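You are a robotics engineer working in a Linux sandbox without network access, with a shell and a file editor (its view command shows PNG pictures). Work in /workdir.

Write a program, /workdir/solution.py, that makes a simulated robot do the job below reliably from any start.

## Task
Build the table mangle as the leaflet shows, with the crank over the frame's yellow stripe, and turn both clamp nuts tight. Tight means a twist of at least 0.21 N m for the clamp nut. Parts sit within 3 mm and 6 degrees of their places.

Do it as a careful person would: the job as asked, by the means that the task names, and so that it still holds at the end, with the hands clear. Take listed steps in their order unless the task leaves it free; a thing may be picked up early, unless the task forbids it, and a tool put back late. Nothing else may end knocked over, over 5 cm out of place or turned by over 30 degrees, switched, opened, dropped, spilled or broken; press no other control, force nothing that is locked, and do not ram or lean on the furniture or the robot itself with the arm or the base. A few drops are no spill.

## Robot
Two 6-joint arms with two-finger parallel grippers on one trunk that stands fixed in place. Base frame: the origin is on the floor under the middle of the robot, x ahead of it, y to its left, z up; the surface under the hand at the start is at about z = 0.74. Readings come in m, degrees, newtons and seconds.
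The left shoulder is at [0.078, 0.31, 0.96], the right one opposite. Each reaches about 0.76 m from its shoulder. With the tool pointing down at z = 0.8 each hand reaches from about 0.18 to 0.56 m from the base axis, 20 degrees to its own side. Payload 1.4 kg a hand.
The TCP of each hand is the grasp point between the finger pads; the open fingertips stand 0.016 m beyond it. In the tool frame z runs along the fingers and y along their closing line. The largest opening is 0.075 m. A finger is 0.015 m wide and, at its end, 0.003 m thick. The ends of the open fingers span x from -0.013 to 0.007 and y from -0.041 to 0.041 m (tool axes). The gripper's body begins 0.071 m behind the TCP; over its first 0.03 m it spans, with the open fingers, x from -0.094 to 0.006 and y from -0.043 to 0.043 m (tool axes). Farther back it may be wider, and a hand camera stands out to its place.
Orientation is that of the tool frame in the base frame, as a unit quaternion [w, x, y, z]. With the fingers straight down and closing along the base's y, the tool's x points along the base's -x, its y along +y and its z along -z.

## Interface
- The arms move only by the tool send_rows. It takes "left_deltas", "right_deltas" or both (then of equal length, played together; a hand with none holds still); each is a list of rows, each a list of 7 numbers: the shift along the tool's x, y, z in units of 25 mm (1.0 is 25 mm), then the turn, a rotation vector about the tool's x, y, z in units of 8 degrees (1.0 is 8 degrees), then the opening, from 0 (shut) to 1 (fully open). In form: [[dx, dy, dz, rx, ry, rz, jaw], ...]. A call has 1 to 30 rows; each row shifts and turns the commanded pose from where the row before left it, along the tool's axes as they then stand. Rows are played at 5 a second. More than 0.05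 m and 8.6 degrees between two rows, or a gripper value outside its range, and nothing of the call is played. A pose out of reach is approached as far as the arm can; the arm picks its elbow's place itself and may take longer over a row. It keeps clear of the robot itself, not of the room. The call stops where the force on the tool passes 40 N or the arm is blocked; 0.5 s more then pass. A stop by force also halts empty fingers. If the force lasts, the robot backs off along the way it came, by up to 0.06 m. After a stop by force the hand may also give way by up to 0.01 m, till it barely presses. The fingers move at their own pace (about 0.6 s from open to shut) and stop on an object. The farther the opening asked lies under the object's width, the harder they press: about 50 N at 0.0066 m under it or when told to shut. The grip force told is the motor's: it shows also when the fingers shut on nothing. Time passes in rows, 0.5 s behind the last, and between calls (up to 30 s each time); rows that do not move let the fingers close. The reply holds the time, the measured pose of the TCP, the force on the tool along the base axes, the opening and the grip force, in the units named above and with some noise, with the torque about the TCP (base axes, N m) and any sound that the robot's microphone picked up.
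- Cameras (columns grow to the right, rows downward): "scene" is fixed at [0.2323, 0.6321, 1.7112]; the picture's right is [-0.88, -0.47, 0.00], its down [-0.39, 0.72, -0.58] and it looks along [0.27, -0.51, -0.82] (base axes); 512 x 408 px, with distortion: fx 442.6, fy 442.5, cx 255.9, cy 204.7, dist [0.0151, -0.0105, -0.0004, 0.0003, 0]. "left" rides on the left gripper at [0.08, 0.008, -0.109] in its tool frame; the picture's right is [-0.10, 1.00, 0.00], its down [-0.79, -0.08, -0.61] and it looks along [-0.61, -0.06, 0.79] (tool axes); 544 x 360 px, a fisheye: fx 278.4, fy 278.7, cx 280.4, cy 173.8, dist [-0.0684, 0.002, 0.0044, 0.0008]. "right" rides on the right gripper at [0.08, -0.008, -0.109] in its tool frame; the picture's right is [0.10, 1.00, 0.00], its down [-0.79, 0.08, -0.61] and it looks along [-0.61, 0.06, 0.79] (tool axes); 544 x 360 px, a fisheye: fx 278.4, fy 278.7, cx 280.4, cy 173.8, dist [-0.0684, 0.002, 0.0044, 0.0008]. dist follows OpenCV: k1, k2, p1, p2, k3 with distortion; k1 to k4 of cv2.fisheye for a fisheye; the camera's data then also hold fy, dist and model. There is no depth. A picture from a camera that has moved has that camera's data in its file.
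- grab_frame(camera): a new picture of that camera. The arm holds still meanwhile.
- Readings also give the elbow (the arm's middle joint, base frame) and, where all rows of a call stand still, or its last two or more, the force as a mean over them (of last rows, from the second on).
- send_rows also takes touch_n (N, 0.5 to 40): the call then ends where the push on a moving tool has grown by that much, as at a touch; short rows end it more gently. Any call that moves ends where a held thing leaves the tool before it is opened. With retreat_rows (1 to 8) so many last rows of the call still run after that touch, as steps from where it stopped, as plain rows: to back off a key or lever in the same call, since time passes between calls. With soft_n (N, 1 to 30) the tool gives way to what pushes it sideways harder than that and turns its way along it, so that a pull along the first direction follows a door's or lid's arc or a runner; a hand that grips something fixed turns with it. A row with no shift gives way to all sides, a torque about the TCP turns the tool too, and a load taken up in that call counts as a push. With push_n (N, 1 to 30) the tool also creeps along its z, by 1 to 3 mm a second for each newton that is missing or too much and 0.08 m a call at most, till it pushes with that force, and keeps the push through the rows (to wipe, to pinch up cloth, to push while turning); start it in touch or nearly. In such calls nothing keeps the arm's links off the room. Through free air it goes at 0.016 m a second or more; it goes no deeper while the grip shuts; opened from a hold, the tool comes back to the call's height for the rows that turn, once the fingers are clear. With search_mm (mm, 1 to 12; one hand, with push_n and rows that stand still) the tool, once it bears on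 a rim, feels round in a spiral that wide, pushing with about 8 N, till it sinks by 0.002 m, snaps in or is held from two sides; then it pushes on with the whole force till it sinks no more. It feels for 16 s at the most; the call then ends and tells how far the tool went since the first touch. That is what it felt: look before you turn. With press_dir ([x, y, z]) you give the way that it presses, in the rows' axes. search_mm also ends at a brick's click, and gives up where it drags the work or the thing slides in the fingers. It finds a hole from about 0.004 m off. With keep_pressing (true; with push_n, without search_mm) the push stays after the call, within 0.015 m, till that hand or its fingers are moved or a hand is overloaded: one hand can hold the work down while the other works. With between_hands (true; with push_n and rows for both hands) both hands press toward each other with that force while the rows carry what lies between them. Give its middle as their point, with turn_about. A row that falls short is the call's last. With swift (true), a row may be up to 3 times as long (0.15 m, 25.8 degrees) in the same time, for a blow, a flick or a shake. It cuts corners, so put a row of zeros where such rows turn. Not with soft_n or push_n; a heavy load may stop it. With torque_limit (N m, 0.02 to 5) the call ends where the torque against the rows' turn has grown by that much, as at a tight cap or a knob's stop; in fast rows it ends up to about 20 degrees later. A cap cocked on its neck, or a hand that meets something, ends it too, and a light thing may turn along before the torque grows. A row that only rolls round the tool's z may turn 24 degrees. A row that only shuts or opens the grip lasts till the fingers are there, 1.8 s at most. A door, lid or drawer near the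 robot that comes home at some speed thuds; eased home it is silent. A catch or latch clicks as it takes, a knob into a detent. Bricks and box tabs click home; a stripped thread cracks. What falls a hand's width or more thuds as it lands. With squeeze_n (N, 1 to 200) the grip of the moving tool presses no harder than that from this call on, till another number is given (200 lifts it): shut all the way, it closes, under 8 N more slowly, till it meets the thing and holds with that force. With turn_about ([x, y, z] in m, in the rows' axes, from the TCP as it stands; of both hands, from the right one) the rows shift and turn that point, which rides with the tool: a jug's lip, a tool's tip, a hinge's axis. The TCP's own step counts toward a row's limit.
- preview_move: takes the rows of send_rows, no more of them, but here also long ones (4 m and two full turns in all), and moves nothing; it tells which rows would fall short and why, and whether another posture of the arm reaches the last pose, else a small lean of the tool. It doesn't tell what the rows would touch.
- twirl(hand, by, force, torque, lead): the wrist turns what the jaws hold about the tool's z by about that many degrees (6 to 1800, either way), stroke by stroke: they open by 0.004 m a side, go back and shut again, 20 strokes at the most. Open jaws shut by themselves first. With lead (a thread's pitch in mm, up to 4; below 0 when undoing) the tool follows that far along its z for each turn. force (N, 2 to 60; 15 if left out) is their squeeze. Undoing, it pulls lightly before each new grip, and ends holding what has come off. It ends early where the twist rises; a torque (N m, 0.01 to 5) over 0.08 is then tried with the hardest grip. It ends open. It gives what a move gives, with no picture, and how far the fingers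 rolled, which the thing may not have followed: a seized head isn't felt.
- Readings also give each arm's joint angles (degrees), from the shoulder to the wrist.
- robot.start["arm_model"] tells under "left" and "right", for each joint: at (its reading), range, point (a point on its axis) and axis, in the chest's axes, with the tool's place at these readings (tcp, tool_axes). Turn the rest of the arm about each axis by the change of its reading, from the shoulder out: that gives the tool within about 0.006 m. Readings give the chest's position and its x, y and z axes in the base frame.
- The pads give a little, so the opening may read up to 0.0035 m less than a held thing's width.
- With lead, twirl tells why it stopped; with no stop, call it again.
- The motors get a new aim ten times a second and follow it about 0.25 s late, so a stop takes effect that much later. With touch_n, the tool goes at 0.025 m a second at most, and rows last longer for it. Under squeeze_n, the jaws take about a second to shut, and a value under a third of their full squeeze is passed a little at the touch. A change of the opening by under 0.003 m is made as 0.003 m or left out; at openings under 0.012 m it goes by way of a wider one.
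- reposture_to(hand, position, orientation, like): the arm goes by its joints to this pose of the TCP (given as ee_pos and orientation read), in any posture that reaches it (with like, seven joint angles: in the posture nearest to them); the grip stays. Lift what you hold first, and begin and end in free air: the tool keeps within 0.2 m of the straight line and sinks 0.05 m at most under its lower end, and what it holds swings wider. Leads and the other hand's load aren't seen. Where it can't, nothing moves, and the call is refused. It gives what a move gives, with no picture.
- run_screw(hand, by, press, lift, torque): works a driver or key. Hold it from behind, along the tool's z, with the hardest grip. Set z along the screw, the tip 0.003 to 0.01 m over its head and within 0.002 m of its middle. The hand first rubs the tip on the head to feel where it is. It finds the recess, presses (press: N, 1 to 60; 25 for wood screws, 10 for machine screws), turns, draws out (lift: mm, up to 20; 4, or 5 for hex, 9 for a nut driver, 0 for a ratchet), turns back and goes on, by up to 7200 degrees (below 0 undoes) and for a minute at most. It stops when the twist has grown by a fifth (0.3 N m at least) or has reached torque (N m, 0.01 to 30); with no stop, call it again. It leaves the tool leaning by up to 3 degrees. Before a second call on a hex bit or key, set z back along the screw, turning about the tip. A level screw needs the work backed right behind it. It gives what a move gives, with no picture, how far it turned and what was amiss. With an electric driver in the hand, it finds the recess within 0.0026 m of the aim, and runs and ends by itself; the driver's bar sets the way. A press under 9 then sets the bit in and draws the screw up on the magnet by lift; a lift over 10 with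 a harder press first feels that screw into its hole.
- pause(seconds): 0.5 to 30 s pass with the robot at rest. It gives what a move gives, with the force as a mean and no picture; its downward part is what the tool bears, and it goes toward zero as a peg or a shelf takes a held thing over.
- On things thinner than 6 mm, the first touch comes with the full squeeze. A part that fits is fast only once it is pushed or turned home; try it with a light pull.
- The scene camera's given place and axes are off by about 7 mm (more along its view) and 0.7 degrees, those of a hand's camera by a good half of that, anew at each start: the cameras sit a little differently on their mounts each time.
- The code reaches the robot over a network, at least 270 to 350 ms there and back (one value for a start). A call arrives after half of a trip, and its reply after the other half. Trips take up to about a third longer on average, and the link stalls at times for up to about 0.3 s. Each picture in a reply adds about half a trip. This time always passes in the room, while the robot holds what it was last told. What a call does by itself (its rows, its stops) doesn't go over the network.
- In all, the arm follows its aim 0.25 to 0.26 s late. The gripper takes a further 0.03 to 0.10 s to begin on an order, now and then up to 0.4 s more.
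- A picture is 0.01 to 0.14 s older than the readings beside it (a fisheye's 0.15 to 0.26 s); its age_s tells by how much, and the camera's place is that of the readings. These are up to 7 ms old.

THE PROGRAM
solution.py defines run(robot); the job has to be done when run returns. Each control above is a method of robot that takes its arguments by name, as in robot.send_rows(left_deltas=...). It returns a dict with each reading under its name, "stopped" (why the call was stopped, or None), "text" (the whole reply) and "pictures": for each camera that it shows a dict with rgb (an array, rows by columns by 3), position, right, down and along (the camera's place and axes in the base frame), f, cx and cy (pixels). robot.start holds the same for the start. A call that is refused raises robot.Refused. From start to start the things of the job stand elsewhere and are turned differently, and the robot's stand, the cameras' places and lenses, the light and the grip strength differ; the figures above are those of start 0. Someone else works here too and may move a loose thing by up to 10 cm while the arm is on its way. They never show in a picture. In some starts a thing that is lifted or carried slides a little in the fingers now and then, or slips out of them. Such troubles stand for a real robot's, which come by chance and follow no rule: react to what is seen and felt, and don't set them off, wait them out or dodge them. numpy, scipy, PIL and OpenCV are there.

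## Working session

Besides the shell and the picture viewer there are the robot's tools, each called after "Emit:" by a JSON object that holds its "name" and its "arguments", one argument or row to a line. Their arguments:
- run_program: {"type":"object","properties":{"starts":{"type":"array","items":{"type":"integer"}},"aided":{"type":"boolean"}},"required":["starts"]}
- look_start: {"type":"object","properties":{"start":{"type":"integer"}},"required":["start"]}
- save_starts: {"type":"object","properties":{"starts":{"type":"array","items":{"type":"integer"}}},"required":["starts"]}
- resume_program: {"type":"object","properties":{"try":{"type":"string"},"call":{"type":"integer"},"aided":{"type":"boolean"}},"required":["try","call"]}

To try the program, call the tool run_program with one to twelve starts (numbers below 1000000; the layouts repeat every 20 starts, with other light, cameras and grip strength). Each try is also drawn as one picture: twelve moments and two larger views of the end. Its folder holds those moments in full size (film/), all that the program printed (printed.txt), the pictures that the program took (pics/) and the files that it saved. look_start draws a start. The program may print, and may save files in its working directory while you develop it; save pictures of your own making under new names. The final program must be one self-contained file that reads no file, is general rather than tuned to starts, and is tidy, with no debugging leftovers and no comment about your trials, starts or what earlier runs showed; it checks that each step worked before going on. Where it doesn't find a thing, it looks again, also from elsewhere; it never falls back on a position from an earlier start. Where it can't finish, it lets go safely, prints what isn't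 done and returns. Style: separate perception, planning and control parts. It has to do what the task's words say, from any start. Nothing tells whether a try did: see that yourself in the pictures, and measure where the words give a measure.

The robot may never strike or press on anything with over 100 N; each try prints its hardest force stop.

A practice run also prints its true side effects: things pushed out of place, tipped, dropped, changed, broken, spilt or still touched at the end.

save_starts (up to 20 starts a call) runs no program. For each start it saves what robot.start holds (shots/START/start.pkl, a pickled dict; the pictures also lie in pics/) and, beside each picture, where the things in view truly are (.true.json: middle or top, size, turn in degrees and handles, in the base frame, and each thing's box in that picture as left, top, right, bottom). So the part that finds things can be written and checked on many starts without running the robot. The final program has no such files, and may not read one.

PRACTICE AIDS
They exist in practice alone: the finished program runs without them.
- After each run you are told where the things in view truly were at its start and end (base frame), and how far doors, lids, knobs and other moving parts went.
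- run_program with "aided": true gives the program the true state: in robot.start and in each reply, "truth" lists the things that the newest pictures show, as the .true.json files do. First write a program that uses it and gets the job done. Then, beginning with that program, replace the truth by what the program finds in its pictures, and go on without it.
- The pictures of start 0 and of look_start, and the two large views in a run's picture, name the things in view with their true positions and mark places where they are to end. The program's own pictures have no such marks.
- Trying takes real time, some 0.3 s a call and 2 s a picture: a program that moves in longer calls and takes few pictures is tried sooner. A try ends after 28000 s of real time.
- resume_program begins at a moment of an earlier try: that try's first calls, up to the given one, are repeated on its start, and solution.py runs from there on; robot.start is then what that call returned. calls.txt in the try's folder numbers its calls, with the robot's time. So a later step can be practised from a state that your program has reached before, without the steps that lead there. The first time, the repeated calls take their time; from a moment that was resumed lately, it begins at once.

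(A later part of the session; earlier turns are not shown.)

```bash
cd /workdir; cat src/j_job.py | head -420
```

```text
# ======================================================================================
# The job
# ======================================================================================

# Where the left camera looks from, and its tool's yaw and tilt; the right one mirrors them.
SURVEY_VIEWS = [((0.22, 0.30, 1.12), -35, -5), ((0.27, 0.12, 1.11), -10, 0), ((0.33, 0.24, 1.11), -85, -10),
                ((0.44, 0.38, 1.07), -70, 10), ((0.26, 0.30, 1.10), 45, -5), ((0.20, 0.38, 1.12), 0, -10)]
AT_REST = np.array([28, 0, 86, 78, 0, 0.0])
PATIENCE = 7
HAUL_FORCE, RUB_FORCE = 13, 3
RUB_RADII = np.array([1.5, 4.5, 6, 7.5, 9, 10.5, 12]) * MM
SEATED, TIGHT = 3.3 * MM, 0.30


def seated(kind, T, seat):
    """The pose at the seat that is nearest to T among those that are as good as the seat itself."""
    if kind.spin is None:
        ways = [seat @ turn for _, turn in variants(kind)]
        return min(ways, key=lambda way: gap(way, T)[1])
    have, want = T[:3, kind.spin], seat[:3, kind.spin]
    if kind.reversible and have @ want < 0:
        want = -want
    swing = np.cross(have, want)
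    return pose(rot(unit(swing) * math.atan2(np.linalg.norm(swing), have @ want)) @ T[:3, :3], seat[:3, 3])


def ends_of(kind):
    return np.array([[kind.ends, 0, 0], [-kind.ends, 0, 0]])


class Job:
    def __init__(self, robot):
        belief = Belief()
        self.arms = [Arm(belief, side, robot.start) for side in SIDES]
        self.drive, self.sight = Drive(robot, self.arms), Sight(robot, belief, self.arms)
        self.frame_placed, self.surveys, self.random = False, 0, np.random.default_rng(0)

    # ---- what is where ----------------------------------------------------------------

    @property
    def frame(self):
        return self.sight.frame

    def parts(self, *kinds):
        return [thing for thing in self.sight.things if thing.kind in kinds]

    def loose(self):
        """The parts that are still to be fitted, in the leaflet's order."""
        return [part for kind in STEPS for part in self.parts(kind) if part.parent is not self.frame]

    def room(self, *without):
        bodies = [thing.body for thing in self.sight.things if thing not in without and not thing.lost]
        return Room(self.sight.ground, bodies + [(UNSEEN, np.eye(4))] * self.frame.lost)

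    def seat_room(self, kind, F):
        """The frame at F with the parts that go in before this kind."""
        before = STEPS[:STEPS.index(kind)]
        return Room(self.sight.ground, [(FRAME.shape, F)] + [(k.shape, F @ seat) for k in before for seat in k.seats])

    def share_out_seats(self, F):
        for kind in STEPS:
            parts = sorted(self.parts(kind), key=lambda part: part.pose()[1, 3])
            for part, seat in zip(parts, sorted(kind.seats, key=lambda seat: (F @ seat)[1, 3] - 0.5 * (F @ seat)[0, 3])):
                part.seat = seat

    # ---- moving about -----------------------------------------------------------------

    def other(self, arm):
        return self.arms[1 - self.arms.index(arm)]

    def nearer_arm(self, T):
        return self.arms[int(T[1, 3] < 0)]

    def room_for(self, arm, *without):
        other = self.other(arm)
        bodies = hand_bodies(other.side, other.hand.pose(), other.opening) + link_bodies(other, other.joints.q)
        return self.room(arm.held, *without).plus(bodies)

    def path_to(self, arm, H):
        load = arm.held and (arm.held.kind.shape, arm.held.T)
        goal = arm.joints_for(H)
        return joint_room(goal) > 0.5 and plan_path(arm, self.room_for(arm), goal, max(arm.opening, arm.jaw), load)

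    def travel(self, arm, H, settle=False):
        """Goes to a pose round whatever is in the way."""
        path = self.path_to(arm, H) or self.withdraw(self.other(arm)) and self.path_to(arm, H)
        if not path:
            raise Setback(f"no way for the {arm.side} arm")
        self.drive.follow(arm, path, settle)

    def withdraw(self, arm):
        """Takes an idle arm out of the way. Returns whether it has moved."""
        rest = arm.tool_at(AT_REST * [SIDES[arm.side], 1, 1, 1, 1, 1])
        path = gap(arm.hand.pose(), rest)[0] > 0.08 and not arm.held and self.path_to(arm, rest)
        if path:
            self.drive.follow(arm, path)
        return bool(path)

    def rise(self, arm, height):
        self.drive.move(arm, arm.line(shift(z=height) @ arm.hand.pose(), 0.012))

    def turn_to(self, arm, thing, skip=0, T=None):
        """Takes a camera to where it has a good view of a thing. Returns whether it got there."""
        T = thing.pose() if T is None else T
        for H in vantages(arm, thing.kind.shape, T, self.room_for(arm, thing))[skip:skip + 4]:
            path = self.path_to(arm, H)
            if path:
                self.drive.follow(arm, path)
                return True
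        return False

    def overview(self):
        """Pictures of the whole table by both hands, from other places each time."""
        pictures = []
        for arm in self.arms:
            self.withdraw(self.other(arm))
            arm.jaw, mirror = 0.05, SIDES[arm.side]
            for (x, y, z), yaw, tilt in SURVEY_VIEWS:
                R = tool_axes(mirror * yaw + self.random.uniform(-12, 12) * bool(self.surveys), tilt)
                path = self.path_to(arm, pose(R, (x, mirror * y, z) - R @ arm.mount[:3, 3]))
                if path:
                    self.drive.follow(arm, path)
                    pictures.append(self.sight.look(arm, fingers=True))
        self.surveys += 1
        return pictures

    def close_ups(self, thing, T):
        """Pictures of a thing, should it be at T, from two places by the nearer hand."""
        arm = self.nearer_arm(T)
        self.withdraw(self.other(arm))
        return [self.sight.look(arm) for skip in (0, 6) if self.turn_to(arm, thing, skip, T)]

    def survey(self):
        """Looks for whatever is missing, and takes a closer look at what is in doubt."""
        pictures = self.overview()
        for part in self.sight.missing():
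            if part.fell_from is not None:
                pictures += self.close_ups(part, shift(z=TABLE + 0.03 - part.fell_from[2, 3]) @ part.fell_from)
        doubts = self.sight.take_stock(pictures)
        for thing, poses in doubts.items():
            pictures += [picture for T in poses for picture in self.close_ups(thing, T)]
        if doubts:
            for thing in doubts:
                thing.lost = True
            self.sight.take_stock(pictures)

    # ---- taking and leaving parts -----------------------------------------------------

    def look_around(self, arm, thing, wider):
        """Looks for a thing from other places than the present one. Returns whether it is there."""
        return any(self.turn_to(arm, thing, skip) and self.sight.spot(self.sight.look(arm), thing, wider)
                   for skip in (0, 5))

    def check_frame(self):
        """Makes sure of where the frame stands, from where there is a good view of it."""
        arm = self.nearer_arm(self.frame.T)
        self.withdraw(self.other(arm))
        for skip, doubt in ((0, 0), (3, 12)):
            self.frame.loosen(lying(FRAME, self.frame.T, doubt, doubt / 3))
            if self.turn_to(arm, self.frame, skip):
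                self.sight.frame_misses = 1
                self.sight.look(arm)
            if not self.sight.frame_misses:
                return
        self.frame.lost = True
        self.frame_placed = any(thing.parent is self.frame for thing in self.sight.things)
        raise Setback("the frame isn't where it was")

    def mind_frame(self, misses=2):
        if self.sight.frame_misses >= misses:
            raise Setback("the frame seems to have moved")

    def take(self, part, transfer):
        kind, before, arm, planned = part.kind, part.pose(), transfer.rig, transfer.take
        hold = inv(upright(kind, before)) @ planned
        part.tried.append((arm, transfer.hold))
        self.withdraw(self.other(arm))
        arm.jaw, arm.hold = kind.width + PLAY_TO_TAKE, transfer.hold
        self.travel(arm, shift(z=HOVER) @ planned, settle=True)
        if not self.sight.spot(self.sight.look(arm), part, lying(kind, before, 6, 6)):
            part.lost = not self.look_around(arm, part, lying(kind, before, 8, 8))
            if part.lost:
                raise Setback(f"a {kind.name} isn't where it was")
            self.travel(arm, shift(z=HOVER) @ planned, settle=True)
        H = upright(kind, part.pose()) @ hold
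        if np.any(np.greater(gap(H, planned), (0.008, 10))):
            raise Setback(f"a {kind.name} has moved")
        self.drive.move(arm, arm.line(H, 0.006, shift(z=HOVER) @ H), settle=True)
        self.drive.align(arm, H, np.zeros((1, 3)), 1.3 * MM)
        if gap(arm.hand.pose(), H)[0] > 4 * MM:
            raise Setback(f"the fingers didn't get round a {kind.name}")
        self.drive.set_jaws({arm: 0.0}, squeeze_n=kind.squeeze)
        if arm.opening < kind.width / 2:
            part.lost = True
            part.not_at.append(part.pose())
        if abs(arm.opening - kind.width + MM) > 4 * MM:
            raise Setback(f"the fingers didn't close on a {kind.name}")
        part.hand_over(arm.hand, np.zeros((6, 6)))
        part.T[1, 3], part.fell_from = 0, None
        part.loosen(self.grip_doubt(part, 0.6, 1.5))
        arm.held = part
        self.rise(arm, HOVER)
        self.check_held(arm)

    @staticmethod
    def grip_doubt(part, millimetres, degrees):
        return in_own_axes(part.kind, part.T[:3, :3].T, spread(millimetres, degrees))

    def check_held(self, arm, watcher=None, strict=True):
        """Sees how the part sits in the fingers."""
        part = arm.held
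        part.loosen(self.grip_doubt(part, 0.25, 0.3))
        if not arm.holds():
            raise Setback(f"a {part.kind.name} slipped out")
        for eye in (arm, watcher) if watcher else (arm,):
            score = self.sight.spot(self.sight.look(eye), part, self.grip_doubt(part, 4, 7))
            if score == 0 and strict and eye is arm:
                raise Setback(f"a {part.kind.name} has shifted in the fingers")

    def let_go(self, arm, parent, rise):
        part = arm.held
        self.drive.relax(arm)
        arm.held = None
        self.drive.set_jaws({arm: part.kind.width + PLAY_TO_LEAVE})
        T = part.pose()
        part.put(parent, inv(parent.pose()) @ T if parent else T,
                 in_own_axes(part.kind, np.eye(3), spread(1.5, np.array([2, 1, 1]) if part.kind.ends > 0.05 else 2.5)))
        self.rise(arm, rise)

    def set_down(self, arm, transfer):
        """Leaves the part on the table."""
        part, spot = arm.held, transfer.site.T
        self.travel(arm, shift(z=HOVER) @ transfer.leave)
        self.check_held(arm, strict=False)
        T = seated(part.kind, transfer.leave @ part.T, spot)
        T[2, 3] += TABLE - apply(T, part.kind.shape.corners)[:, 2].min()
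        self.lower(arm, T @ inv(part.T))
        self.let_go(arm, None, HOVER)
        T = seated(part.kind, part.pose(), pose(rz(heading(part.pose())), (*part.pose()[:2, 3], spot[2, 3])))
        part.put(None, T, lying(part.kind, T, 2, 3))
        part.lost = not self.sight.spot(self.sight.look(arm), part, lying(part.kind, T, 6, 8))

    def put_aside(self, arm):
        """Leaves what the hand holds on the nearest free spot."""
        part = arm.held
        transfer = way_down(arm, part.kind, arm.hold, self.room(part), part.pose()[:3, 3])
        if not transfer:
            raise Setback(f"no place for a {part.kind.name}")
        self.withdraw(self.other(arm))
        self.set_down(arm, transfer)

    def lower(self, arm, H):
        """Goes straight down to H, and a little further so that the part bears lightly."""
        height = arm.hand.pose()[2, 3] - H[2, 3]
        qs = arm.line(shift(z=-3 * MM) @ H, 0.004, shift(z=height) @ H)
        bearing = np.clip(np.arange(len(qs))[::-1] / 3, 0, 1)
        orders = [arm.order_for(q, bearing=share) for q, share in zip(qs, bearing)]
        self.drive.bear(arm, dithered(orders) + fading(orders[-1], 8, 2.0))

    def rest_on(self, arm, top):
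        """Sets the part down lightly on what it meets at about the tool's pose `top`."""
        touch, press = arm.order_for(arm.aim(shift(z=-1.5 * MM) @ top)), arm.order_for(arm.aim(top), -RUB_FORCE * UP)
        self.drive.bear(arm, [*np.linspace(arm.order, touch, 4)[1:], *dithered(np.linspace(touch, press, 5)[1:]),
                              *fading(press, 3, 2.0)])

    def rub(self, arm, top, radii, settle=False):
        """Rubs the part round on what it rests on. Friction keeps it well inside the ordered radii."""
        middle, push, spiral = (top @ arm.held.T)[:3, 3], -RUB_FORCE * UP, []
        for radius, angle in zip(np.linspace(*radii, 12), np.arange(12) * 30 + radii[0] / MM * 240):
            sway = pose(rz(radius / 0.0065 * math.sin(math.radians(1.6 * angle))), radius * rz(angle)[0] + middle)
            spiral.append(arm.order_for(arm.aim(sway @ shift(*-middle) @ top), push))
        self.drive.bear(arm, dithered(spiral) + (fading(arm.order_for(arm.aim(top), push), 6, 2.0) if settle else []))

    def slide_down(self, arm, H):
        """Lowers a part that has entered its seat to H, in stages. Returns False where it catches."""
        def height():
            return arm.hand.pose()[2, 3] - H[2, 3]

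        for stage in np.linspace(height(), 3 * MM, int((height() + 0.02) / 0.03) + 1)[1:]:
            qs = arm.line(shift(z=stage) @ H, 0.003, shift(z=height()) @ H)
            self.drive.bear(arm, dithered([arm.order_for(q) for q in qs]) + fading(arm.order_for(qs[-1]), 6, 2.0))
            if height() > stage + 6 * MM:
                self.rub(arm, shift(z=stage) @ H, (4 * MM, 3 * MM), settle=True)
            if height() > stage + 6 * MM:
                return False
        self.rest_on(arm, H)
        self.rub(arm, H, (4 * MM, 3 * MM), settle=True)
        return True

    def offset_from_seat(self, part):
        """How far each end of the part is from its place: sideways and upward."""
        T = inv(self.frame.pose()) @ part.pose()
        miss = apply(T, ends_of(part.kind)) - apply(seated(part.kind, T, part.seat), ends_of(part.kind))
        return np.linalg.norm(miss[:, :2], axis=1).max(), miss[:, 2].max()

    def bring_over(self, arm, transfer, watcher):
        """Lines the part up just above where it goes in. Returns the tool's pose with it seated."""
        part, kind = arm.held, arm.held.kind
        for tolerance in (1.2 * MM, 2.5 * MM, 2.5 * MM):
            self.check_held(arm, watcher)
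            self.mind_frame()
            H = seated(kind, transfer.leave @ part.T, self.frame.pose() @ part.seat) @ inv(part.T)
            over = shift(z=kind.entry - part.seat[2, 3] + 3.5 * MM) @ H
            if not self.drive.align(arm, over, apply(part.T, ends_of(kind)), tolerance):
                break
        return H

    def feel_in(self, arm, H):
        """Rubs the part on the rim of its seat and follows it down. Returns whether it went in."""
        part = arm.held
        ends, rim = apply(part.T, ends_of(part.kind)), shift(z=part.kind.entry - part.seat[2, 3]) @ H
        self.rest_on(arm, rim)
        for radii in (*zip(RUB_RADII, RUB_RADII[1:]), (RUB_RADII[-1], 3 * MM), None):
            miss = apply(arm.hand.pose(), ends) - apply(rim, ends)
            if np.linalg.norm(miss[:, :2], axis=1).max() > 9 * MM:
                break
            if miss[:, 2].max() < -2.5 * MM and miss[:, 2].mean() < -3.5 * MM:
                return self.slide_down(arm, shift(*miss.mean(0) * [0.6, 0.6, 0]) @ H)
            if radii:
                self.rub(arm, rim, radii)
        return False

    def lean_on(self, arm, H, force):
        """Pushes sideways from H, bearing down a little. Returns where the held part comes to rest."""
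        order = arm.order_for(arm.aim(H), force - RUB_FORCE * UP)
        self.drive.bear(arm, dithered(np.linspace(arm.order, order, 7)[1:]) + fading(order, 6, 2.0))
        return arm.held.pose()[:3, 3]

    def lay_in(self, arm, transfer):
        """Sets the pan's near edge into the recess, centres it there by feel and lets it tip in."""
        pan, F = arm.held, self.frame.pose()
        along, inward = F[:3, 0], F[:3, 1] * np.sign(F[0, 1])
        self.travel(arm, shift(z=transfer.site.rise) @ transfer.leave, settle=True)
        self.check_held(arm)
        self.mind_frame()
        H = shift(*7 * MM * inward) @ seated(PAN, transfer.leave @ pan.T, transfer.site.T) @ inv(pan.T)
        self.drive.align(arm, shift(z=9 * MM) @ H, apply(pan.T, ends_of(PAN)), 2.5 * MM)
        self.rest_on(arm, H)
        if arm.hand.pose()[2, 3] - H[2, 3] > 7.5 * MM:
            raise Setback("the drip pan rests on something")
        stops = [self.lean_on(arm, shift(*way * 6 * MM * along) @ H, way * 5 * along) @ along for way in (1, -1, 1)]
        middle = np.mean(stops[1:]) - (H @ pan.T)[:3, 3] @ along
        if not 2 * MM < stops[2] - stops[1] < 13 * MM:
            raise Setback("the drip pan doesn't go in")
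        H = shift(*middle * along) @ H
        self.drive.move(arm, arm.line(shift(z=2.5 * MM) @ H, 0.003), settle=True)
        H = shift(*-7 * MM * inward) @ H
        if not any((self.lean_on(arm, H, -force * inward) - (H @ pan.T)[:3, 3]) @ inward < 0.5 * MM for force in (4, 6, 8)):
            raise Setback("the drip pan doesn't come up to its rim")
        self.drive.relax(arm)
        arm.held = None
        self.drive.set_jaws({arm: FULL_OPENING})
        pan.put(self.frame, pan.seat, lying(PAN, pan.seat, 1.5, 1))
        self.rise(arm, 0.04)

    def insert(self, arm, transfer):
        """Lowers the part into its seat. If a long one catches, the other hand comes to watch."""
        part, kind = arm.held, arm.held.kind
        above, watcher = shift(z=transfer.site.rise) @ transfer.leave, None
        self.travel(arm, above, settle=True)
        for attempt in range(4):
            if attempt and not kind.small and self.turn_to(self.other(arm), part, skip=attempt - 1):
                watcher = self.other(arm)
            if self.feel_in(arm, self.bring_over(arm, transfer, watcher)):
                self.check_held(arm, watcher)
                sideways, height = self.offset_from_seat(part)
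                if sideways < 3.5 * MM and height < 3 * MM:
                    return self.let_go(arm, self.frame, transfer.site.rise + 0.015)
            self.frame.loosen(lying(FRAME, self.frame.T, 0.5, 0.2))
            self.drive.move(arm, dithered(arm.line(above, 0.004)), settle=True)
        raise Setback(f"a {kind.name} doesn't go in")

    def confirm(self, arm, part):
        """Sees that a part which was let go sits in its seat. Otherwise it counts as loose again."""
        wider = in_own_axes(part.kind, np.eye(3), spread(4, 4))
        for skip in (None, 0, 5):
            if skip is None or self.turn_to(arm, part, skip):
                picture = self.sight.look(arm)
                with part.belief.on_trial():
                    sits = self.sight.spot(picture, part, wider) and max(self.offset_from_seat(part)) < SEATED
                if sits:
                    return self.sight.spot(picture, part, wider)
        part.lost, part.fell_from = not self.sight.spot(picture, part, wider), part.pose()
        part.hand_over(None, wider / 16)
        raise Setback(f"a {part.kind.name} doesn't sit in its place")

    # ---- the nuts ---------------------------------------------------------------------

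    def round_nut(self, arm, nut, tilt, yaws, push=0.0):
        """Orders that take the tool through these yaws on a nut, which keeps to its stud."""
        centre = apply(self.frame.pose(), [*nut.seat[:2, 3], max(nut.T[2, 3], NUT_HOME) + 4.5 * MM])
        return [arm.order_for(arm.aim(hold_at(centre, tilt, yaw)), -push * UP) for yaw in yaws]

    def grip_nut(self, arm, nut, tilt, yaws, squeeze):
        """Swings the open fingers through the yaws and shuts them on the nut."""
        orders = self.round_nut(arm, nut, tilt, yaws)
        self.drive.bear(arm, orders + fading(orders[-1], 4, 2.0))
        self.drive.set_jaws({arm: 0.0}, squeeze_n=squeeze)
        if abs(arm.opening - NUT.width) > 3 * MM:
            raise Setback("the fingers didn't close on a clamp nut")

    def leave_nut(self, arm):
        self.drive.relax(arm)
        self.drive.set_jaws({arm: NUT.width + PLAY_TO_TAKE})

    def wrench(self, arm, nut, tilt, yaws, idle):
        """Turns the gripped nut on by small steps. Returns the last yaw and whether it is tight."""
        yaw, twists = yaws[0], [0.0, 0.0]
        while yaw > yaws[-1] and min(twists[-2:]) < TIGHT:
            step = 15 if max(twists[-2:]) < 0.08 else np.clip((TIGHT - twists[-1]) / 0.03, 2, 8)
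            yaw = max(yaw - step, yaws[-1])
            self.drive.bear(arm, self.round_nut(arm, nut, tilt, [yaw] * 2, push=1))
            twists.append(self.drive.twist(arm) - idle)
        return yaw, min(twists[-2:]) >= TIGHT

    def tighten(self, nut):
        """Runs a nut down its stud with a light grip, and pulls it tight with a hard one."""
        centre = apply(self.frame.pose(), [*nut.seat[:2, 3], NUT_HOME + 4.5 * MM])
        arm, tilt, yaws = max(((arm, tilt, stroke(arm, centre, tilt, self.room(nut)))
                               for tilt in (20, 30, 12) for arm in self.arms), key=lambda way: min(len(way[2]), 22))
```

```bash
cd /workdir; sed -n 420,640p src/j_job.py
```

```text
                               for tilt in (20, 30, 12) for arm in self.arms), key=lambda way: min(len(way[2]), 22))
        if len(yaws) < 8:
            raise Setback("no room to turn a clamp nut")
        self.withdraw(self.other(arm))
        arm.jaw = NUT.width + PLAY_TO_TAKE
        self.travel(arm, hold_at(centre + 0.03 * UP, tilt, yaws[0]), settle=True)
        self.see_nut(arm, nut)
        self.drive.move(arm, arm.line(hold_at(centre + (nut.T[2, 3] - NUT_HOME) * UP, tilt, yaws[0]), 0.006))
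        yaw, idle, tight = yaws[0], [0.04], False
        for count in range(1, 12 * 48 // len(yaws)):
            running = nut.T[2, 3] > NUT_HOME + 1.3 * MM and idle[-1] < 0.15
            self.grip_nut(arm, nut, tilt, [back for back in yaws[::-1] if back >= yaw], 18 if running else 200)
            if running:
                self.drive.bear(arm, self.round_nut(arm, nut, tilt, yaws[:1] + yaws + yaws[-1:], push=2.5))
                yaw, idle = yaws[-1], idle + [self.drive.twist(arm)]
            else:
                yaw, tight = self.wrench(arm, nut, tilt, yaws, np.clip(np.median(idle), 0.02, 0.1))
                idle.append(0.04)
            self.leave_nut(arm)
            nut.T = shift(z=-NUT_PITCH * (yaws[0] - yaw) / 360) @ nut.T
            if tight:
                break
            if count % 5 == 0:
                self.see_nut(arm, nut)
        self.rise(arm, 0.03)
        self.see_nut(arm, nut)
        if not tight or nut.T[2, 3] > NUT_HOME + 3 * MM:
            raise Setback("a clamp nut doesn't run down and get tight")
        nut.tight = True

    def see_nut(self, arm, nut):
        nut.loosen(in_own_axes(NUT, np.eye(3), spread(np.array([0.3, 0.3, 1.0]), 0.3)))
        self.sight.spot(self.sight.look(arm), nut)

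    # ---- the frame --------------------------------------------------------------------

    def pull(self, pull):
        """Slides the frame by its wings."""
        arms = list(pull.grips)
        for arm in self.arms:
            self.withdraw(arm)
        for arm, G in pull.grips.items():
            arm.jaw = WING_PLAY
            self.travel(arm, shift(z=HOVER) @ self.frame.pose() @ G, settle=True)
            self.sight.look(arm)
            self.mind_frame(misses=1 if gap(self.frame.pose(), pull.poses[0])[0] < 0.015 else 0)
            self.drive.move(arm, arm.line(self.frame.pose() @ G, 0.008), settle=True)
        self.drive.set_jaws({arm: 0.0 for arm in arms}, squeeze_n=200)
        if all(abs(arm.opening - 0.0135) < 4 * MM for arm in arms):
            self.haul(pull)
        self.drive.set_jaws({arm: WING_PLAY for arm in arms})
        for arm in arms:
            self.rise(arm, HOVER)
        for arm in arms:
            self.sight.look(arm)
        self.check_frame()

    def haul(self, pull):
        """Pulls back and upward, so that the force passes near the soft joints of the wrists."""
        grips = {arm: inv(self.frame.pose()) @ arm.hand.pose() for arm in pull.grips}
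        poses = [T for a, b in zip(pull.poses, pull.poses[1:]) for T in (blend(a, b, 0.5), b)]
        orders = {}
        for arm, G in grips.items():
            ahead = unit(np.gradient([(F @ G)[:3, 3] for F in poses], axis=0))
            qs = [arm.order_for(arm.aim(F @ G), HAUL_FORCE * (way + 0.7 * UP)) for F, way in zip(poses, ahead)]
            orders[arm] = list(np.linspace(arm.order, qs[0], 8)[1:]) + qs + [qs[-1]] * 3
        self.drive.play(orders)
        self.drive.relax(*grips)
        guesses = [arm.hand.pose() @ inv(G) for arm, G in grips.items()]
        T = blend(guesses[0], guesses[-1], 0.5)
        T = pose(rz(heading(T)), (*T[:2, 3], self.frame.T[2, 3]))
        self.frame.put(None, T, lying(FRAME, T, 6, 3))

    def carry(self, part, transfer):
        self.take(part, transfer)
        self.set_down(transfer.rig, transfer)
        part.tried.pop()

    def clear_the_way(self, pulls, parts):
        """Puts small parts where the frame won't pass and from where they can go straight in.

        Returns a part that is in the way and can't be moved, if there is one."""
        F = pulls[-1].poses[-1] if pulls else self.frame.pose()
        swept = [(FRAME.shape, T) for pull in pulls for T in pull.poses] + [(CRANK_ROOM, F)]
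        spare = Ground.distances(~Ground.footprint(swept))
        self.share_out_seats(F)
        for part in sorted(parts, key=lambda part: part.pose()[0, 3]):
            kind, built = part.kind, self.seat_room(part.kind, F)
            later = self.room(part).plus(built.obstacles + [(CRANK_ROOM, F)])
            seat = seat_site(kind, F, part.seat, built)
            straight = direct(self.arms, Site(kind, part.pose(), later), seat)
            in_the_way = Ground.lookup(spare, part.pose()[:2, 3]) < kind.shape.radius + 0.01
            if in_the_way or not straight or straight.cost > 8:
                source = Site(kind, part.pose(), self.room(part), tried=part.tried)
                route = plan_route(self.arms, source, [seat], later, swept)
                if in_the_way and not route:
                    return part
                for transfer in route[:-1] if route else ():
                    self.carry(part, transfer)
        return None

    def place_frame(self):
        movable = self.parts(BLOCK, SPRING, NUT)
        for _ in range(8):
            pulls = plan_pulls(self.arms, self.frame.pose(), self.room(self.frame, *movable))
            stuck = self.clear_the_way(pulls, movable)
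            if stuck:
                movable.remove(stuck)
            elif pulls:
                self.pull(pulls[0])
            else:
                return

    # ---- the steps --------------------------------------------------------------------

    def fit_part(self, part):
        kind = part.kind
        if max(self.offset_from_seat(part)) < SEATED:
            part.hand_over(self.frame, np.zeros((6, 6)))
            return self.confirm(self.nearer_arm(part.pose()), part)
        for _ in range(4):
            F = self.frame.pose()
            seat = seat_site(kind, F, part.seat, self.seat_room(kind, F), part.tried)
            source = Site(kind, part.pose(), self.room(part), tried=part.tried)
            if separation(*part.body, *self.frame.body, 0.01) < 4 * MM:
                source.needs = seat.needs
            route = plan_route(self.arms, source, [seat])
            if not route:
                break
            if len(route) == 1:
                arm = route[0].rig
                self.take(part, route[0])
                (self.lay_in if kind is PAN else self.insert)(arm, route[0])
                return self.confirm(arm, part)
            self.carry(part, route[0])
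        raise Setback(f"no way to bring a {kind.name}")

    def empty_hands(self):
        for arm in self.arms:
            if arm.held and not arm.holds():
                part, arm.held = arm.held, None
                part.lost, part.fell_from = True, part.pose()
                part.put(None, part.fell_from, spread(50, 30))
            if arm.held:
                self.put_aside(arm)
            elif arm.jaw == 0:
                self.drive.relax(arm)
                self.drive.set_jaws({arm: arm.opening + PLAY_TO_TAKE})

    def next_step(self):
        """Does what comes next on the leaflet. Returns False once nothing is left."""
        self.empty_hands()
        if self.sight.missing():
            self.survey()
            if self.sight.missing():
                raise Setback("not found: " + ", ".join(thing.kind.name for thing in self.sight.missing()))
        if self.sight.frame_misses:
            self.check_frame()
        if not self.frame_placed:
            self.place_frame()
            self.frame_placed = True
        loose, slack = self.loose(), [nut for nut in self.parts(NUT) if not nut.tight]
        if loose:
            self.fit_part(loose[0])
        elif slack:
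            self.tighten(slack[0])
        return bool(loose or slack)

    def build(self):
        """Returns what went wrong if the job has to be given up, else None."""
        in_a_row = 0
        while True:
            try:
                if not self.next_step():
                    return None
                in_a_row = 0
            except Setback as setback:
                in_a_row += 1
                if in_a_row == PATIENCE:
                    return setback

    def stand_clear(self):
        """Leaves what the hands hold, if need be on what is right below, and takes them away."""
        with contextlib.suppress(Setback):
            self.empty_hands()
        for arm in self.arms:
            with contextlib.suppress(Setback):
                if arm.held:
                    H = arm.hand.pose()
                    height = apply(arm.held.pose(), arm.held.kind.shape.corners)[:, 2].min() - TABLE
                    self.drive.play({arm: [arm.order_for(q) for q in arm.line(shift(z=-height) @ H, 0.005)]}, touch_n=8)
                    self.let_go(arm, None, HOVER)
        for arm in self.arms:
            with contextlib.suppress(Setback):
                self.withdraw(arm)

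    def left_undone(self):
        return ([f"a {part.kind.name} isn't fitted" for part in self.loose()] +
                ["a clamp nut isn't tight" for nut in self.parts(NUT) if not nut.tight])


def run(robot):
    job = Job(robot)
    trouble = job.build()
    job.stand_clear()
    if trouble:
        print(f"Given up, since {trouble}. Not done: {'; '.join(job.left_undone())}.")
    else:
        print("The mangle is built and both clamp nuts are tight.")
```

```bash
cd /workdir; cat src/h_planning.py
```

```text
# ======================================================================================
# Planning: free room and paths
# ======================================================================================

def separation(a, A, b, B, most):
    """A lower bound of the distance between two shapes at their poses, up to `most`."""
    T = inv(B) @ A
    middle = apply(T, a.middle)
    if np.linalg.norm(middle - np.clip(middle, b.low, b.high)) > a.radius + most:
        return most
    return min(b.distance(apply(T, a.probes), most), a.distance(apply(inv(T), b.probes), most))


def hand_bodies(side, H, opening):
    return [(shape, H) for shape in hand_shape(side, round(opening / MM))]


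def link_bodies(rig, q):
    chain = rig.joints.stand.T @ links(rig.side, q + rig.joints.offsets)
    return list(zip((UPPER_ARM_SHAPE, FOREARM_SHAPE, WRIST_SHAPE), chain[1:]))


def off_trunk(rig, q, opening, most):
    """How far the hand keeps from the trunk as the robot reckons it, which is by the readings."""
    return min(separation(*body, TRUNK_SHAPE, np.eye(4), most)
               for body in hand_bodies(rig.side, forward(rig.side, q), opening))


class Room:
    """What is in the way: shapes at their poses, the table, and tall things of unknown shape."""

    def __init__(self, ground, obstacles):
        self.ground, self.obstacles = ground, list(obstacles)

    def plus(self, obstacles):
        return Room(self.ground, self.obstacles + list(obstacles))

    def clearance(self, movers, most, need=-1.0):
        """The least distance from the movers to anything; the search ends below `need`."""
        for shape, T in movers:
            points = apply(T, shape.corners)
            most = min(most, points[:, 2].min() - TABLE + 3 * MM, self.ground.from_tall(points))
            if shape is not FOREARM_SHAPE:
                most = separation(shape, T, TRUNK_SHAPE, np.eye(4), most)
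            for other, place in self.obstacles:
                if most < need:
                    return most
                most = separation(shape, T, other, place, max(most, 0)) if most > 0 else min(
                    most, separation(shape, T, other, place, 0))
        return most

    def round_arm(self, rig, q, opening, most, need=-1.0, load=None):
        """The clearance of an arm at these joint angles. load: a shape and its pose in the hand."""
        H = rig.tool_at(q)
        movers = hand_bodies(rig.side, H, opening) + link_bodies(rig, q)[1:] + ([(load[0], H @ load[1])] if load else [])
        return min(self.clearance(movers, most, need), off_trunk(rig, q, opening, most + 6 * MM) - 6 * MM)


FREE = 0.02
Path = collections.namedtuple("Path", "out across into spare")


def straight_out(rig, q, clearance, least):
    """The roomiest straight line from q into free air: its joint angles and their clearances."""
    H, best = rig.tool_at(q), (math.inf, None, None)
    behind, inward = unit((H[:3, 0] - H[:3, 2]) * [1, 1, 0]), unit((arm_base(rig.side) - H[:3, 3]) * [1, 1, 0])
    for direction in (UP, -H[:3, 2], behind, behind + UP, 0.3 * inward + UP, inward + UP, UP - 0.3 * inward,
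                      0.4 * UP + H[:3, 1], 0.4 * UP - H[:3, 1]):
        qs, spares = [q], [clearance(q, FREE + 2 * MM, -1)]
        while len(qs) < 26 and spares[-1] >= least:
            qs.append(rig.joints_for(shift(*0.008 * len(qs) * unit(direction)) @ H))
            cost = np.sum(1 / (np.maximum(spares, 0) + 3 * MM) ** 2)
            if joint_room(qs[-1]) < 2 or cost > best[0]:
                break
            spares.append(clearance(qs[-1], FREE + 2 * MM, least))
            if spares[-1] > FREE + MM:
                best = (cost, qs, spares)
                break
    return best[1:]


def winding_out(rig, q, clearance, least):
    """The same for a way that takes each step toward more room."""
    random, qs, spares = np.random.default_rng(0), [q], [clearance(q, FREE + 2 * MM, -1)]
    for _ in range(40):
        H, steps = rig.tool_at(qs[-1]), []
        for direction in unit(random.normal(size=(16, 3)) + 0.7 * UP):
            step = rig.joints_for(shift(*0.006 * direction) @ H @ pose(rot(0.015 * random.normal(size=3))))
            spare = clearance(step, FREE + 2 * MM, least) if joint_room(step) > 2 else -1
            if spare >= least:
                steps.append((spare + MM * direction[2] + 0.1 * MM * min(joint_room(step), 15), step, spare))
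        if steps:
            _, step, spare = max(steps, key=lambda way: way[0])
            qs.append(step)
            spares.append(spare)
            if spare > FREE + MM:
                return qs, spares
    return None, None


def way_out(rig, q, clearance):
    """Joint angles that lead from q into free air, and the least clearance on the way."""
    at_first = clearance(q, FREE + 2 * MM, -1)
    if at_first > FREE + MM:
        return [q], FREE
    for search in (straight_out, winding_out):
        qs, spares = search(rig, q, clearance, min(at_first - MM, 4 * MM))
        if qs:
            return qs, min(spares)
    return None, None


def way_across(rig, start, goal, clearance):
    """Joint angles that join two poses in free air, by way of raised poses where need be."""
    def length(a, b):
        return np.linalg.norm((a - b) * [8, 8, 8, 4, 4, 3]) * MM

    def passable(a, b):
        shares = np.linspace(0, 1, int(length(a, b) / 0.015) + 3)[1:-1]
        return all(clearance(a + share * (b - a), FREE, FREE - 2 * MM) >= FREE - 2 * MM
                   for share in shares[np.argsort(np.arange(len(shares)) % 5, kind="stable")])

    random, nodes, known = np.random.default_rng(0), [start, goal], {}
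    for batch in (0, 16, 30, 60, 100):
        for _ in range(batch):
            share = np.clip(random.uniform(-0.3, 1.3), 0, 1)
            T = forward(rig.side, start + share * (goal - start) + random.normal(size=6) * [5, 0, 0, 0, 4, 8] * batch / 30)
            inward = unit((arm_base(rig.side) - T[:3, 3]) * [1, 1, 0])
            lean = rot(np.cross(UP, inward) * random.uniform(0, 0.4) * random.integers(2))
            place = T[:3, 3] + inward * random.uniform(-0.02, 0.12) + UP * random.uniform(0, 1.08 - min(T[2, 3], 1.04))
            q = inverse(rig.side, pose(lean @ T[:3, :3], place))
            if joint_room(q) > 4 and clearance(q, 1.3 * FREE, 1.2 * FREE) >= 1.2 * FREE:
                nodes.append(q)
        cost = np.array([[length(a, b) ** 1.1 + 0.03 if known.get((i, j), True) else 0
                          for j, b in enumerate(nodes)] for i, a in enumerate(nodes)])
        for _ in range(6 * len(nodes)):
            before = dijkstra(cost, indices=0, return_predecessors=True)[1]
            if before[1] < 0:
                break
            way = [1]
            while way[0] != 0:
                way.insert(0, before[way[0]])
            for i, j in zip(way, way[1:]):
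                if (i, j) not in known:
                    known[i, j] = known[j, i] = passable(nodes[i], nodes[j])
                if not known[i, j]:
                    cost[i, j] = cost[j, i] = 0
                    break
            else:
                return [nodes[i] for i in way]
    return None


def plan_path(rig, room, goal, opening, load=None):
    """A way from where the arm is to the goal, or None."""
    def clearance(q, most, need):
        return room.round_arm(rig, q, opening, most, need, load)

    (out, _), (into, spare) = way_out(rig, rig.joints.q, clearance), way_out(rig, goal, clearance)
    across = out and into and way_across(rig, out[-1], into[-1], clearance)
    return across and Path(out[1:], across, into[-2::-1], spare)


def vantages(rig, shape, T, room):
    """Poses of the tool from which its camera sees much of a shape, the best first."""
    middle, points = apply(T, shape.middle), apply(T, shape.probes[::len(shape.probes) // 150 + 1])
    x, y, _ = middle - arm_base(rig.side)
    views = []
    for turn, tilt, distance in itertools.product((0, 35, -35, 70, -70), (-15, 5, 25, 45), (0.2, 0.27, 0.35, 0.45)):
        R = tool_axes(math.degrees(math.atan2(y, x)) + turn, tilt)
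        eye = middle - distance * R @ ry(-18) @ UP
        H = pose(R, eye - R @ rig.mount[:3, 3])
        q = rig.joints_for(H)
        if joint_room(q) > 8 and room.round_arm(rig, q, rig.opening, 0.04, 0.04) >= 0.04:
            nearness = cast([(other, shift(*-eye) @ place) for other, place in room.obstacles], unit(points - eye))[0]
            seen = np.mean(nearness * (np.linalg.norm(points - eye, axis=1) - 2 * MM) < 1)
            views.append((seen - abs(distance - 1.8 * shape.radius) - abs(turn) / 2000 - abs(tilt - 5) / 500, H))
    return [H for _, H in sorted(views, key=lambda view: -view[0])]


def stroke(rig, centre, tilt, room):
    """The longest clockwise turn of the tool round a nut, as a list of yaws."""
    def possible(yaw):
        qs = [rig.joints_for(hold_at(centre + rise * UP, tilt, yaw)) for rise in (0.01, 0, 0.03)]
        return min(map(joint_room, qs)) > 7 and room.round_arm(rig, qs[0], NUT.width + PLAY_TO_TAKE, 0.01, 0.008) >= 0.008

    runs = itertools.groupby(np.arange(225, -225, -7.5), possible)
    return max((list(run) for reached, run in runs if reached), key=len, default=[])


# ======================================================================================
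# Planning: which hand takes a part how, and where it is set down on the way
# ======================================================================================

PLAY_TO_TAKE, PLAY_TO_LEAVE = 16 * MM, 5 * MM
HOVER = 45 * MM
PAN_EDGE, PAN_LEAN = 24.3 * MM, 27
Transfer = collections.namedtuple("Transfer", "cost rig hold take leave site")


def upright(kind, T):
    """The pose of a thing with a roller's turn about its axis left out."""
    if kind.spin != 0:
        return T
    across = unit(np.cross(UP, T[:3, 0]))
    return pose(np.c_[T[:3, 0], across, np.cross(T[:3, 0], across)], T[:3, 3])


@functools.cache
def variants(kind):
    """Turns that leave a part the same, each with a cost."""
    flips = range(0, 360, 15) if kind.spin == 2 else (0, 180) if kind.reversible else (0,)
    leans = (0, 12, -12, 25, -25) if kind.spin == 0 else (0,)
    return [(abs(lean) / 15, pose(rz(flip) @ rx(lean))) for flip in flips for lean in leans]


def hold_at(point, tilt, yaw=0.0):
    """The tool's pose with its fingertips at the height of the point and their pads over it."""
    pads = (5.5 * math.cos(math.radians(tilt)) + 7 * math.sin(math.radians(tilt))) * MM
    return pose(tool_axes(yaw, tilt), point + pads * UP) @ shift(MM, 0, -10 * MM)


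@functools.cache
def holds(kind):
    """The tool's poses on a part, each with a cost. One far from the middle is a last resort."""
    return [(0.4 * rank + 10 * (slide > 40), pose(rz(flip)) @ hold_at(np.array([slide * MM, 0, kind.tip + depth * MM]), tilt))
            for rank, (tilt, slide, depth) in enumerate(kind.styles)
            for flip in ((0,) if kind.reversible else (0, 180))]


def strain(rig, poses):
    """A cost that grows as the poses come near the limits of the arm."""
    spare = math.inf
    for H in poses:
        spare = min(spare, joint_room(rig.joints_for(H)))
        if spare < 7:
            return math.inf
    return (22 / spare) ** 2


class Site:
    """A pose of a part at which a hand comes down on it, or with it, from a height.

    needs: the clearances of fingers and camera; tried: the arms and holds that have gone wrong before."""

    def __init__(self, kind, T, room, rise=HOVER, play=PLAY_TO_TAKE, needs=(3 * MM, 1.5 * MM), tried=()):
        self.kind, self.T, self.room = kind, T, room
        self.rise, self.play, self.needs = rise, play, needs
        self.tried, self.known = tried, {}

    def best(self, rig, hold):
        """The cost and the tool's pose of the best way for this arm with that hold."""
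        if (rig, hold) not in self.known:
            cost, H = self.search(rig, holds(self.kind)[hold][1])
            self.known[rig, hold] = cost + 2 * self.tried.count((rig, hold)), H
        return self.known[rig, hold]

    def search(self, rig, hold):
        best, ways = (math.inf, None), []
        if np.linalg.norm(self.T[:3, 3] - arm_base(rig.side)) > 0.8:
            return best
        for cost, turn in variants(self.kind):
            H = upright(self.kind, self.T) @ turn @ hold
            cost += strain(rig, [shift(z=self.rise) @ H, H])
            if cost < math.inf:
                ways.append((cost + (rig.joints_for(H)[5] / 120) ** 2, H))
        for cost, H in sorted(ways, key=lambda way: way[0]):
            if cost < best[0]:
                best = min(best, (cost + self.tightness(rig, H), H), key=lambda way: way[0])
        return best

    def tightness(self, rig, H):
        """A cost that grows as the hand, its camera or the arm come near something."""
        q, opening = rig.joints_for(H), self.kind.width + self.play
        spare = off_trunk(rig, q, opening, 14 * MM) - 4 * MM
        if spare < 0:
            return math.inf
        cost = 6 * (1 - spare / (10 * MM)) ** 2
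        hands, cameras = zip(*(hand_bodies(rig.side, shift(z=height) @ H, opening)
                               for height in np.linspace(0, self.rise, int(self.rise / 0.025) + 2)))
        for movers, need in zip((hands, cameras, link_bodies(rig, q)[1:]), (*self.needs, 6 * MM)):
            spare = self.room.clearance(movers, need + 6 * MM, need) - need
            if spare < 0:
                return math.inf
            cost += 3 * (1 - spare / (6 * MM)) ** 2
        return cost

    def rigs(self, rigs):
        return [rig for rig in rigs if any(self.best(rig, k)[1] is not None for k in range(len(holds(self.kind))))]


def seat_site(kind, frame, seat, room, tried=()):
    """The pan goes in near edge first, which keeps the camera beside the posts."""
    T, rise = frame @ seat, kind.entry - seat[2, 3] + 8 * MM
    if kind is PAN:
        near = -np.sign(frame[0, 1])
        T = T @ shift(y=near * PAN_EDGE) @ pose(rx(-near * PAN_LEAN)) @ shift(y=-near * PAN_EDGE)
    need = {BOARD: -8 * MM, PAN: -3 * MM}.get(kind, -1.5 * MM)
    return Site(kind, T, room, rise, PLAY_TO_LEAVE, (need, 4 * MM), tried)


def direct(rigs, source, target):
    """The best single transfer between two sites, or None."""
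    best = None
    for (k, (cost, _)), rig in itertools.product(enumerate(holds(source.kind)), rigs):
        first, second = sorted((source, target), key=lambda site: -len(site.known))
        if cost + first.best(rig, k)[0] < (best.cost if best else math.inf):
            cost += first.best(rig, k)[0] + second.best(rig, k)[0]
            if cost < (best.cost if best else math.inf):
                best = Transfer(cost, rig, k, source.best(rig, k)[1], target.best(rig, k)[1], target)
    return best


def free_spots(kind, room, keep_off=()):
    """Poses in which a part could lie on the table, clear of everything."""
    spare = room.ground.spare(room.obstacles + list(keep_off))
    places = np.mgrid[0.2:0.66:0.025, -0.65:0.66:0.025].reshape(2, -1).T
    yaws = (0,) if kind.spin == 2 else range(0, 180 if kind.reversible else 360, 45 if kind.small else 15)
    outline = kind.shape.probes[::max(1, len(kind.shape.probes) // 120)]
    spots = []
    for yaw in yaws:
        for roll in ((78, -78) if kind is CRANK_ROLLER else (0,)):
            points = places[:, None] + (outline @ (rz(yaw) @ rx(roll)).T)[:, :2]
            free = room.ground.lookup(spare, points).min(1) > (0.022 if kind.small else 0.018)
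            spots += [pose(rz(yaw), (*place, TABLE + kind.level)) for place in places[free] if roll >= 0]
    return spots


def ranked(spots, givers, takers, near):
    """Spots in the order in which both sets of arms are likely to reach them with ease."""
    def stretch(T, rigs):
        return min(abs(np.linalg.norm((T[:3, 3] - arm_base(rig.side))[:2]) - 0.34) for rig in rigs)

    random = np.random.default_rng(0)
    return sorted(spots, key=lambda T: stretch(T, givers) ** 2 + stretch(T, takers) ** 2
                  + 0.01 * np.linalg.norm(T[:3, 3] - near) + 0.002 * random.random())


def way_down(rig, kind, hold, room, near):
    """A transfer that leaves a part, held like this, on the table; or None."""
    ways = []
    for T in ranked(free_spots(kind, room), [rig], [rig], near)[:300]:
        site = Site(kind, T, room, play=PLAY_TO_LEAVE, needs=(-2 * MM, 0.0))
        cost, H = site.best(rig, hold)
        ways += [] if H is None else [Transfer(cost, rig, hold, None, H, site)]
        if len(ways) >= 5:
            break
    return min(ways, key=lambda way: way.cost, default=None)


def by_way_of(rigs, source, targets, room, spots, patience=150):
    """The best two transfers by way of one of the spots, or None."""
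    givers, takers = source.rigs(rigs), [rig for target in targets for rig in target.rigs(rigs)]
    ways = []
    if givers and takers:
        for T in ranked(spots, givers, takers, source.T[:3, 3])[:patience]:
            spot = Site(source.kind, T, room)
            first = direct(givers, source, spot)
            ways += [[first, last] for last in (first and direct(takers, spot, t) for t in targets) if last]
            if len(ways) >= 8:
                break
    return min(ways, key=lambda way: way[0].cost + way[1].cost, default=None)


def plan_route(rigs, source, targets, later=None, keep_off=()):
    """Transfers that bring a part to one of the targets, or None.

    With `later`, the room as it will be by then, the last one starts from a spot off `keep_off`."""
    kind, room = source.kind, source.room
    ways = [] if later else [[way] for way in (direct(rigs, source, target) for target in targets) if way]
    best = min(ways, key=lambda way: way[0].cost, default=None)
    if best and best[0].cost < 12:
        return best
    later = later or room
    spots = free_spots(kind, later, keep_off)
    way = by_way_of(rigs, source, targets, later, spots)
    if way and (not best or way[0].cost + way[1].cost + 5 < best[0].cost):
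        return way
    if best or not source.rigs(rigs):
        return best
    takers = [rig for target in targets for rig in target.rigs(rigs)]
    for T in ranked(free_spots(kind, room), source.rigs(rigs), takers or rigs, source.T[:3, 3])[:40]:
        first = direct(rigs, source, Site(kind, T, room))
        way = first and by_way_of(rigs, first.site, targets, later, spots, patience=25)
        if way:
            return [first, *way]
    return None


# ======================================================================================
# Planning: sliding the frame to where both arms reach all of it
# ======================================================================================

Pull = collections.namedtuple("Pull", "grips poses")
FRAME_RIM = FRAME.shape.probes[FRAME.shape.probes[:, 2] < 6 * MM][::3]
CRANK_ROOM = Shape([box((133, 185), (-60, 60), (15, 140), "bulk")], spacing=8)
WING_PLAY = 42 * MM


def slide(start, end):
    distance, angle = gap(start, end)
    return [blend(start, end, share) for share in np.linspace(0, 1, int(distance / 0.02 + angle / 6) + 2)]


def awkwardness(F):
    """How hard the seats are to reach with the frame there; under 4 all are easy."""
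    x, y = F[:2, 3]
    return ((x - 0.41) / 0.022) ** 2 + (y / 0.04) ** 2 + (wrap(heading(F) - 90, 180) / 9) ** 2


def effort(start, end):
    distance, angle = gap(start, end)
    return 1 + 8 * distance + angle / 40


def hauling_cost(rig, G, poses, room):
    """The strain on an arm that keeps the grip G on the frame through the poses."""
    cost = strain(rig, [shift(z=HOVER) @ F @ G for F in (poses[0], poses[-1])] + [F @ G for F in poses])
    if cost < math.inf:
        beyond = shift(*0.025 * unit((poses[-1] @ G - poses[0] @ G)[:3, 3])) @ poses[-1]
        qs = [rig.joints_for(F @ G) for F in (beyond, *poses[::2])]
        if all(q is not None and room.round_arm(rig, q, WING_PLAY, 0.011, 0.01) >= 0.01 for q in qs):
            return cost
    return math.inf


def wing_grip(rig, end, side, poses, room):
    """The best grip on a wing that this arm can keep through the poses, or None."""
    ways = []
    for tilt in (45, 35, 55):
        G = hold_at(np.array([end * 110, side * 58, 62]) * MM, tilt, -90 * side)
        ways.append((hauling_cost(rig, G, poses, room) + abs(tilt - 45) / 20, G))
    cost, G = min(ways, key=lambda way: way[0])
    return G if cost < math.inf else None


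def two_handed(rigs, poses, room):
    """A pull with a hand on each of the near wings, or None."""
    left_end, near = np.sign(poses[-1][1, 0]), -np.sign(poses[-1][0, 1])
    grips = {rig: wing_grip(rig, SIDES[rig.side] * left_end, near, poses, room) for rig in rigs}
    return None if any(G is None for G in grips.values()) else Pull(grips, poses)


def pivots(rigs, start, room, fits):
    """The pulls by which one hand on a wing turns the frame about its far foot."""
    for rig, (end, side), angle in itertools.product(rigs, QUARTERS, (45, -45, 28, -28, 14, -14)):
        foot = shift(*-0.145 * unit(np.array([110 * end, 70 * side])))
        poses = [start @ foot @ pose(rz(a)) @ inv(foot) for a in np.linspace(0, angle, 8)]
        G = wing_grip(rig, end, side, poses, room) if fits(poses) else None
        if G is not None:
            yield Pull({rig: G}, poses)


def plan_pulls(rigs, F, room):
    """Pulls that bring the frame to the best free place: some by one hand, and a last one by both."""
    spare = room.ground.spare(room.obstacles)
    clear = Ground.distances(~Ground.footprint(room.obstacles))

    def fits(poses):
        spares = [Ground.lookup(spare, apply(T, FRAME_RIM)).min() for T in poses]
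        return min(spares[1:]) >= min(spares[0], 0.012)

    def drawback(T):
        crowded = max(0, 0.03 - Ground.lookup(clear, apply(T, np.vstack([FRAME_RIM, CRANK_ROOM.probes]))).min())
        return awkwardness(T) + (crowded / 0.018) ** 2

    def prospects(start):
        return sorted(((cost + effort(start, T), T) for cost, T in goals), key=lambda goal: goal[0])

    goals = [pose(rz(square + turn), (x, y, TABLE)) for square in (90, -90) for turn in (0, 7, -7, 14, -14)
             for x in np.arange(0.425, 0.6, 0.01) for y in np.arange(-0.15, 0.151, 0.015)]
    goals = sorted(((drawback(T), T) for T in goals if Ground.lookup(spare, apply(T, FRAME_RIM)).min() >= 0.012),
                   key=lambda goal: goal[0])[:300]
    least, plan, beam = drawback(F), [], [(0, F, [])]
    for _ in range(6 if goals else 0):
        branches = []
        for spent, start, pulls in beam:
            open_goals = (goal for goal in prospects(start) if spent + goal[0] < least and fits(slide(start, goal[1])))
            for cost, goal in itertools.islice(open_goals, 6):
                pull = spent + cost < least and two_handed(rigs, slide(start, goal), room)
                if pull:
                    least, plan = spent + cost, pulls + [pull]
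            if spent + prospects(start)[0][0] < least - 2:
                for pull in pivots(rigs, start, room, fits):
                    end = pull.poses[-1]
                    branches.append((spent + effort(start, end), end, pulls + [pull]))
        for spent, end, pulls in branches:
            if spent + drawback(end) < least:
                least, plan = spent + drawback(end), pulls
        beam = []
        for branch in sorted(branches, key=lambda branch: 0.5 * branch[0] + prospects(branch[1])[0][0]):
            if len(beam) < 10 and all(effort(branch[1], other[1]) > 1.25 for other in beam):
                beam.append(branch)
    return plan
```

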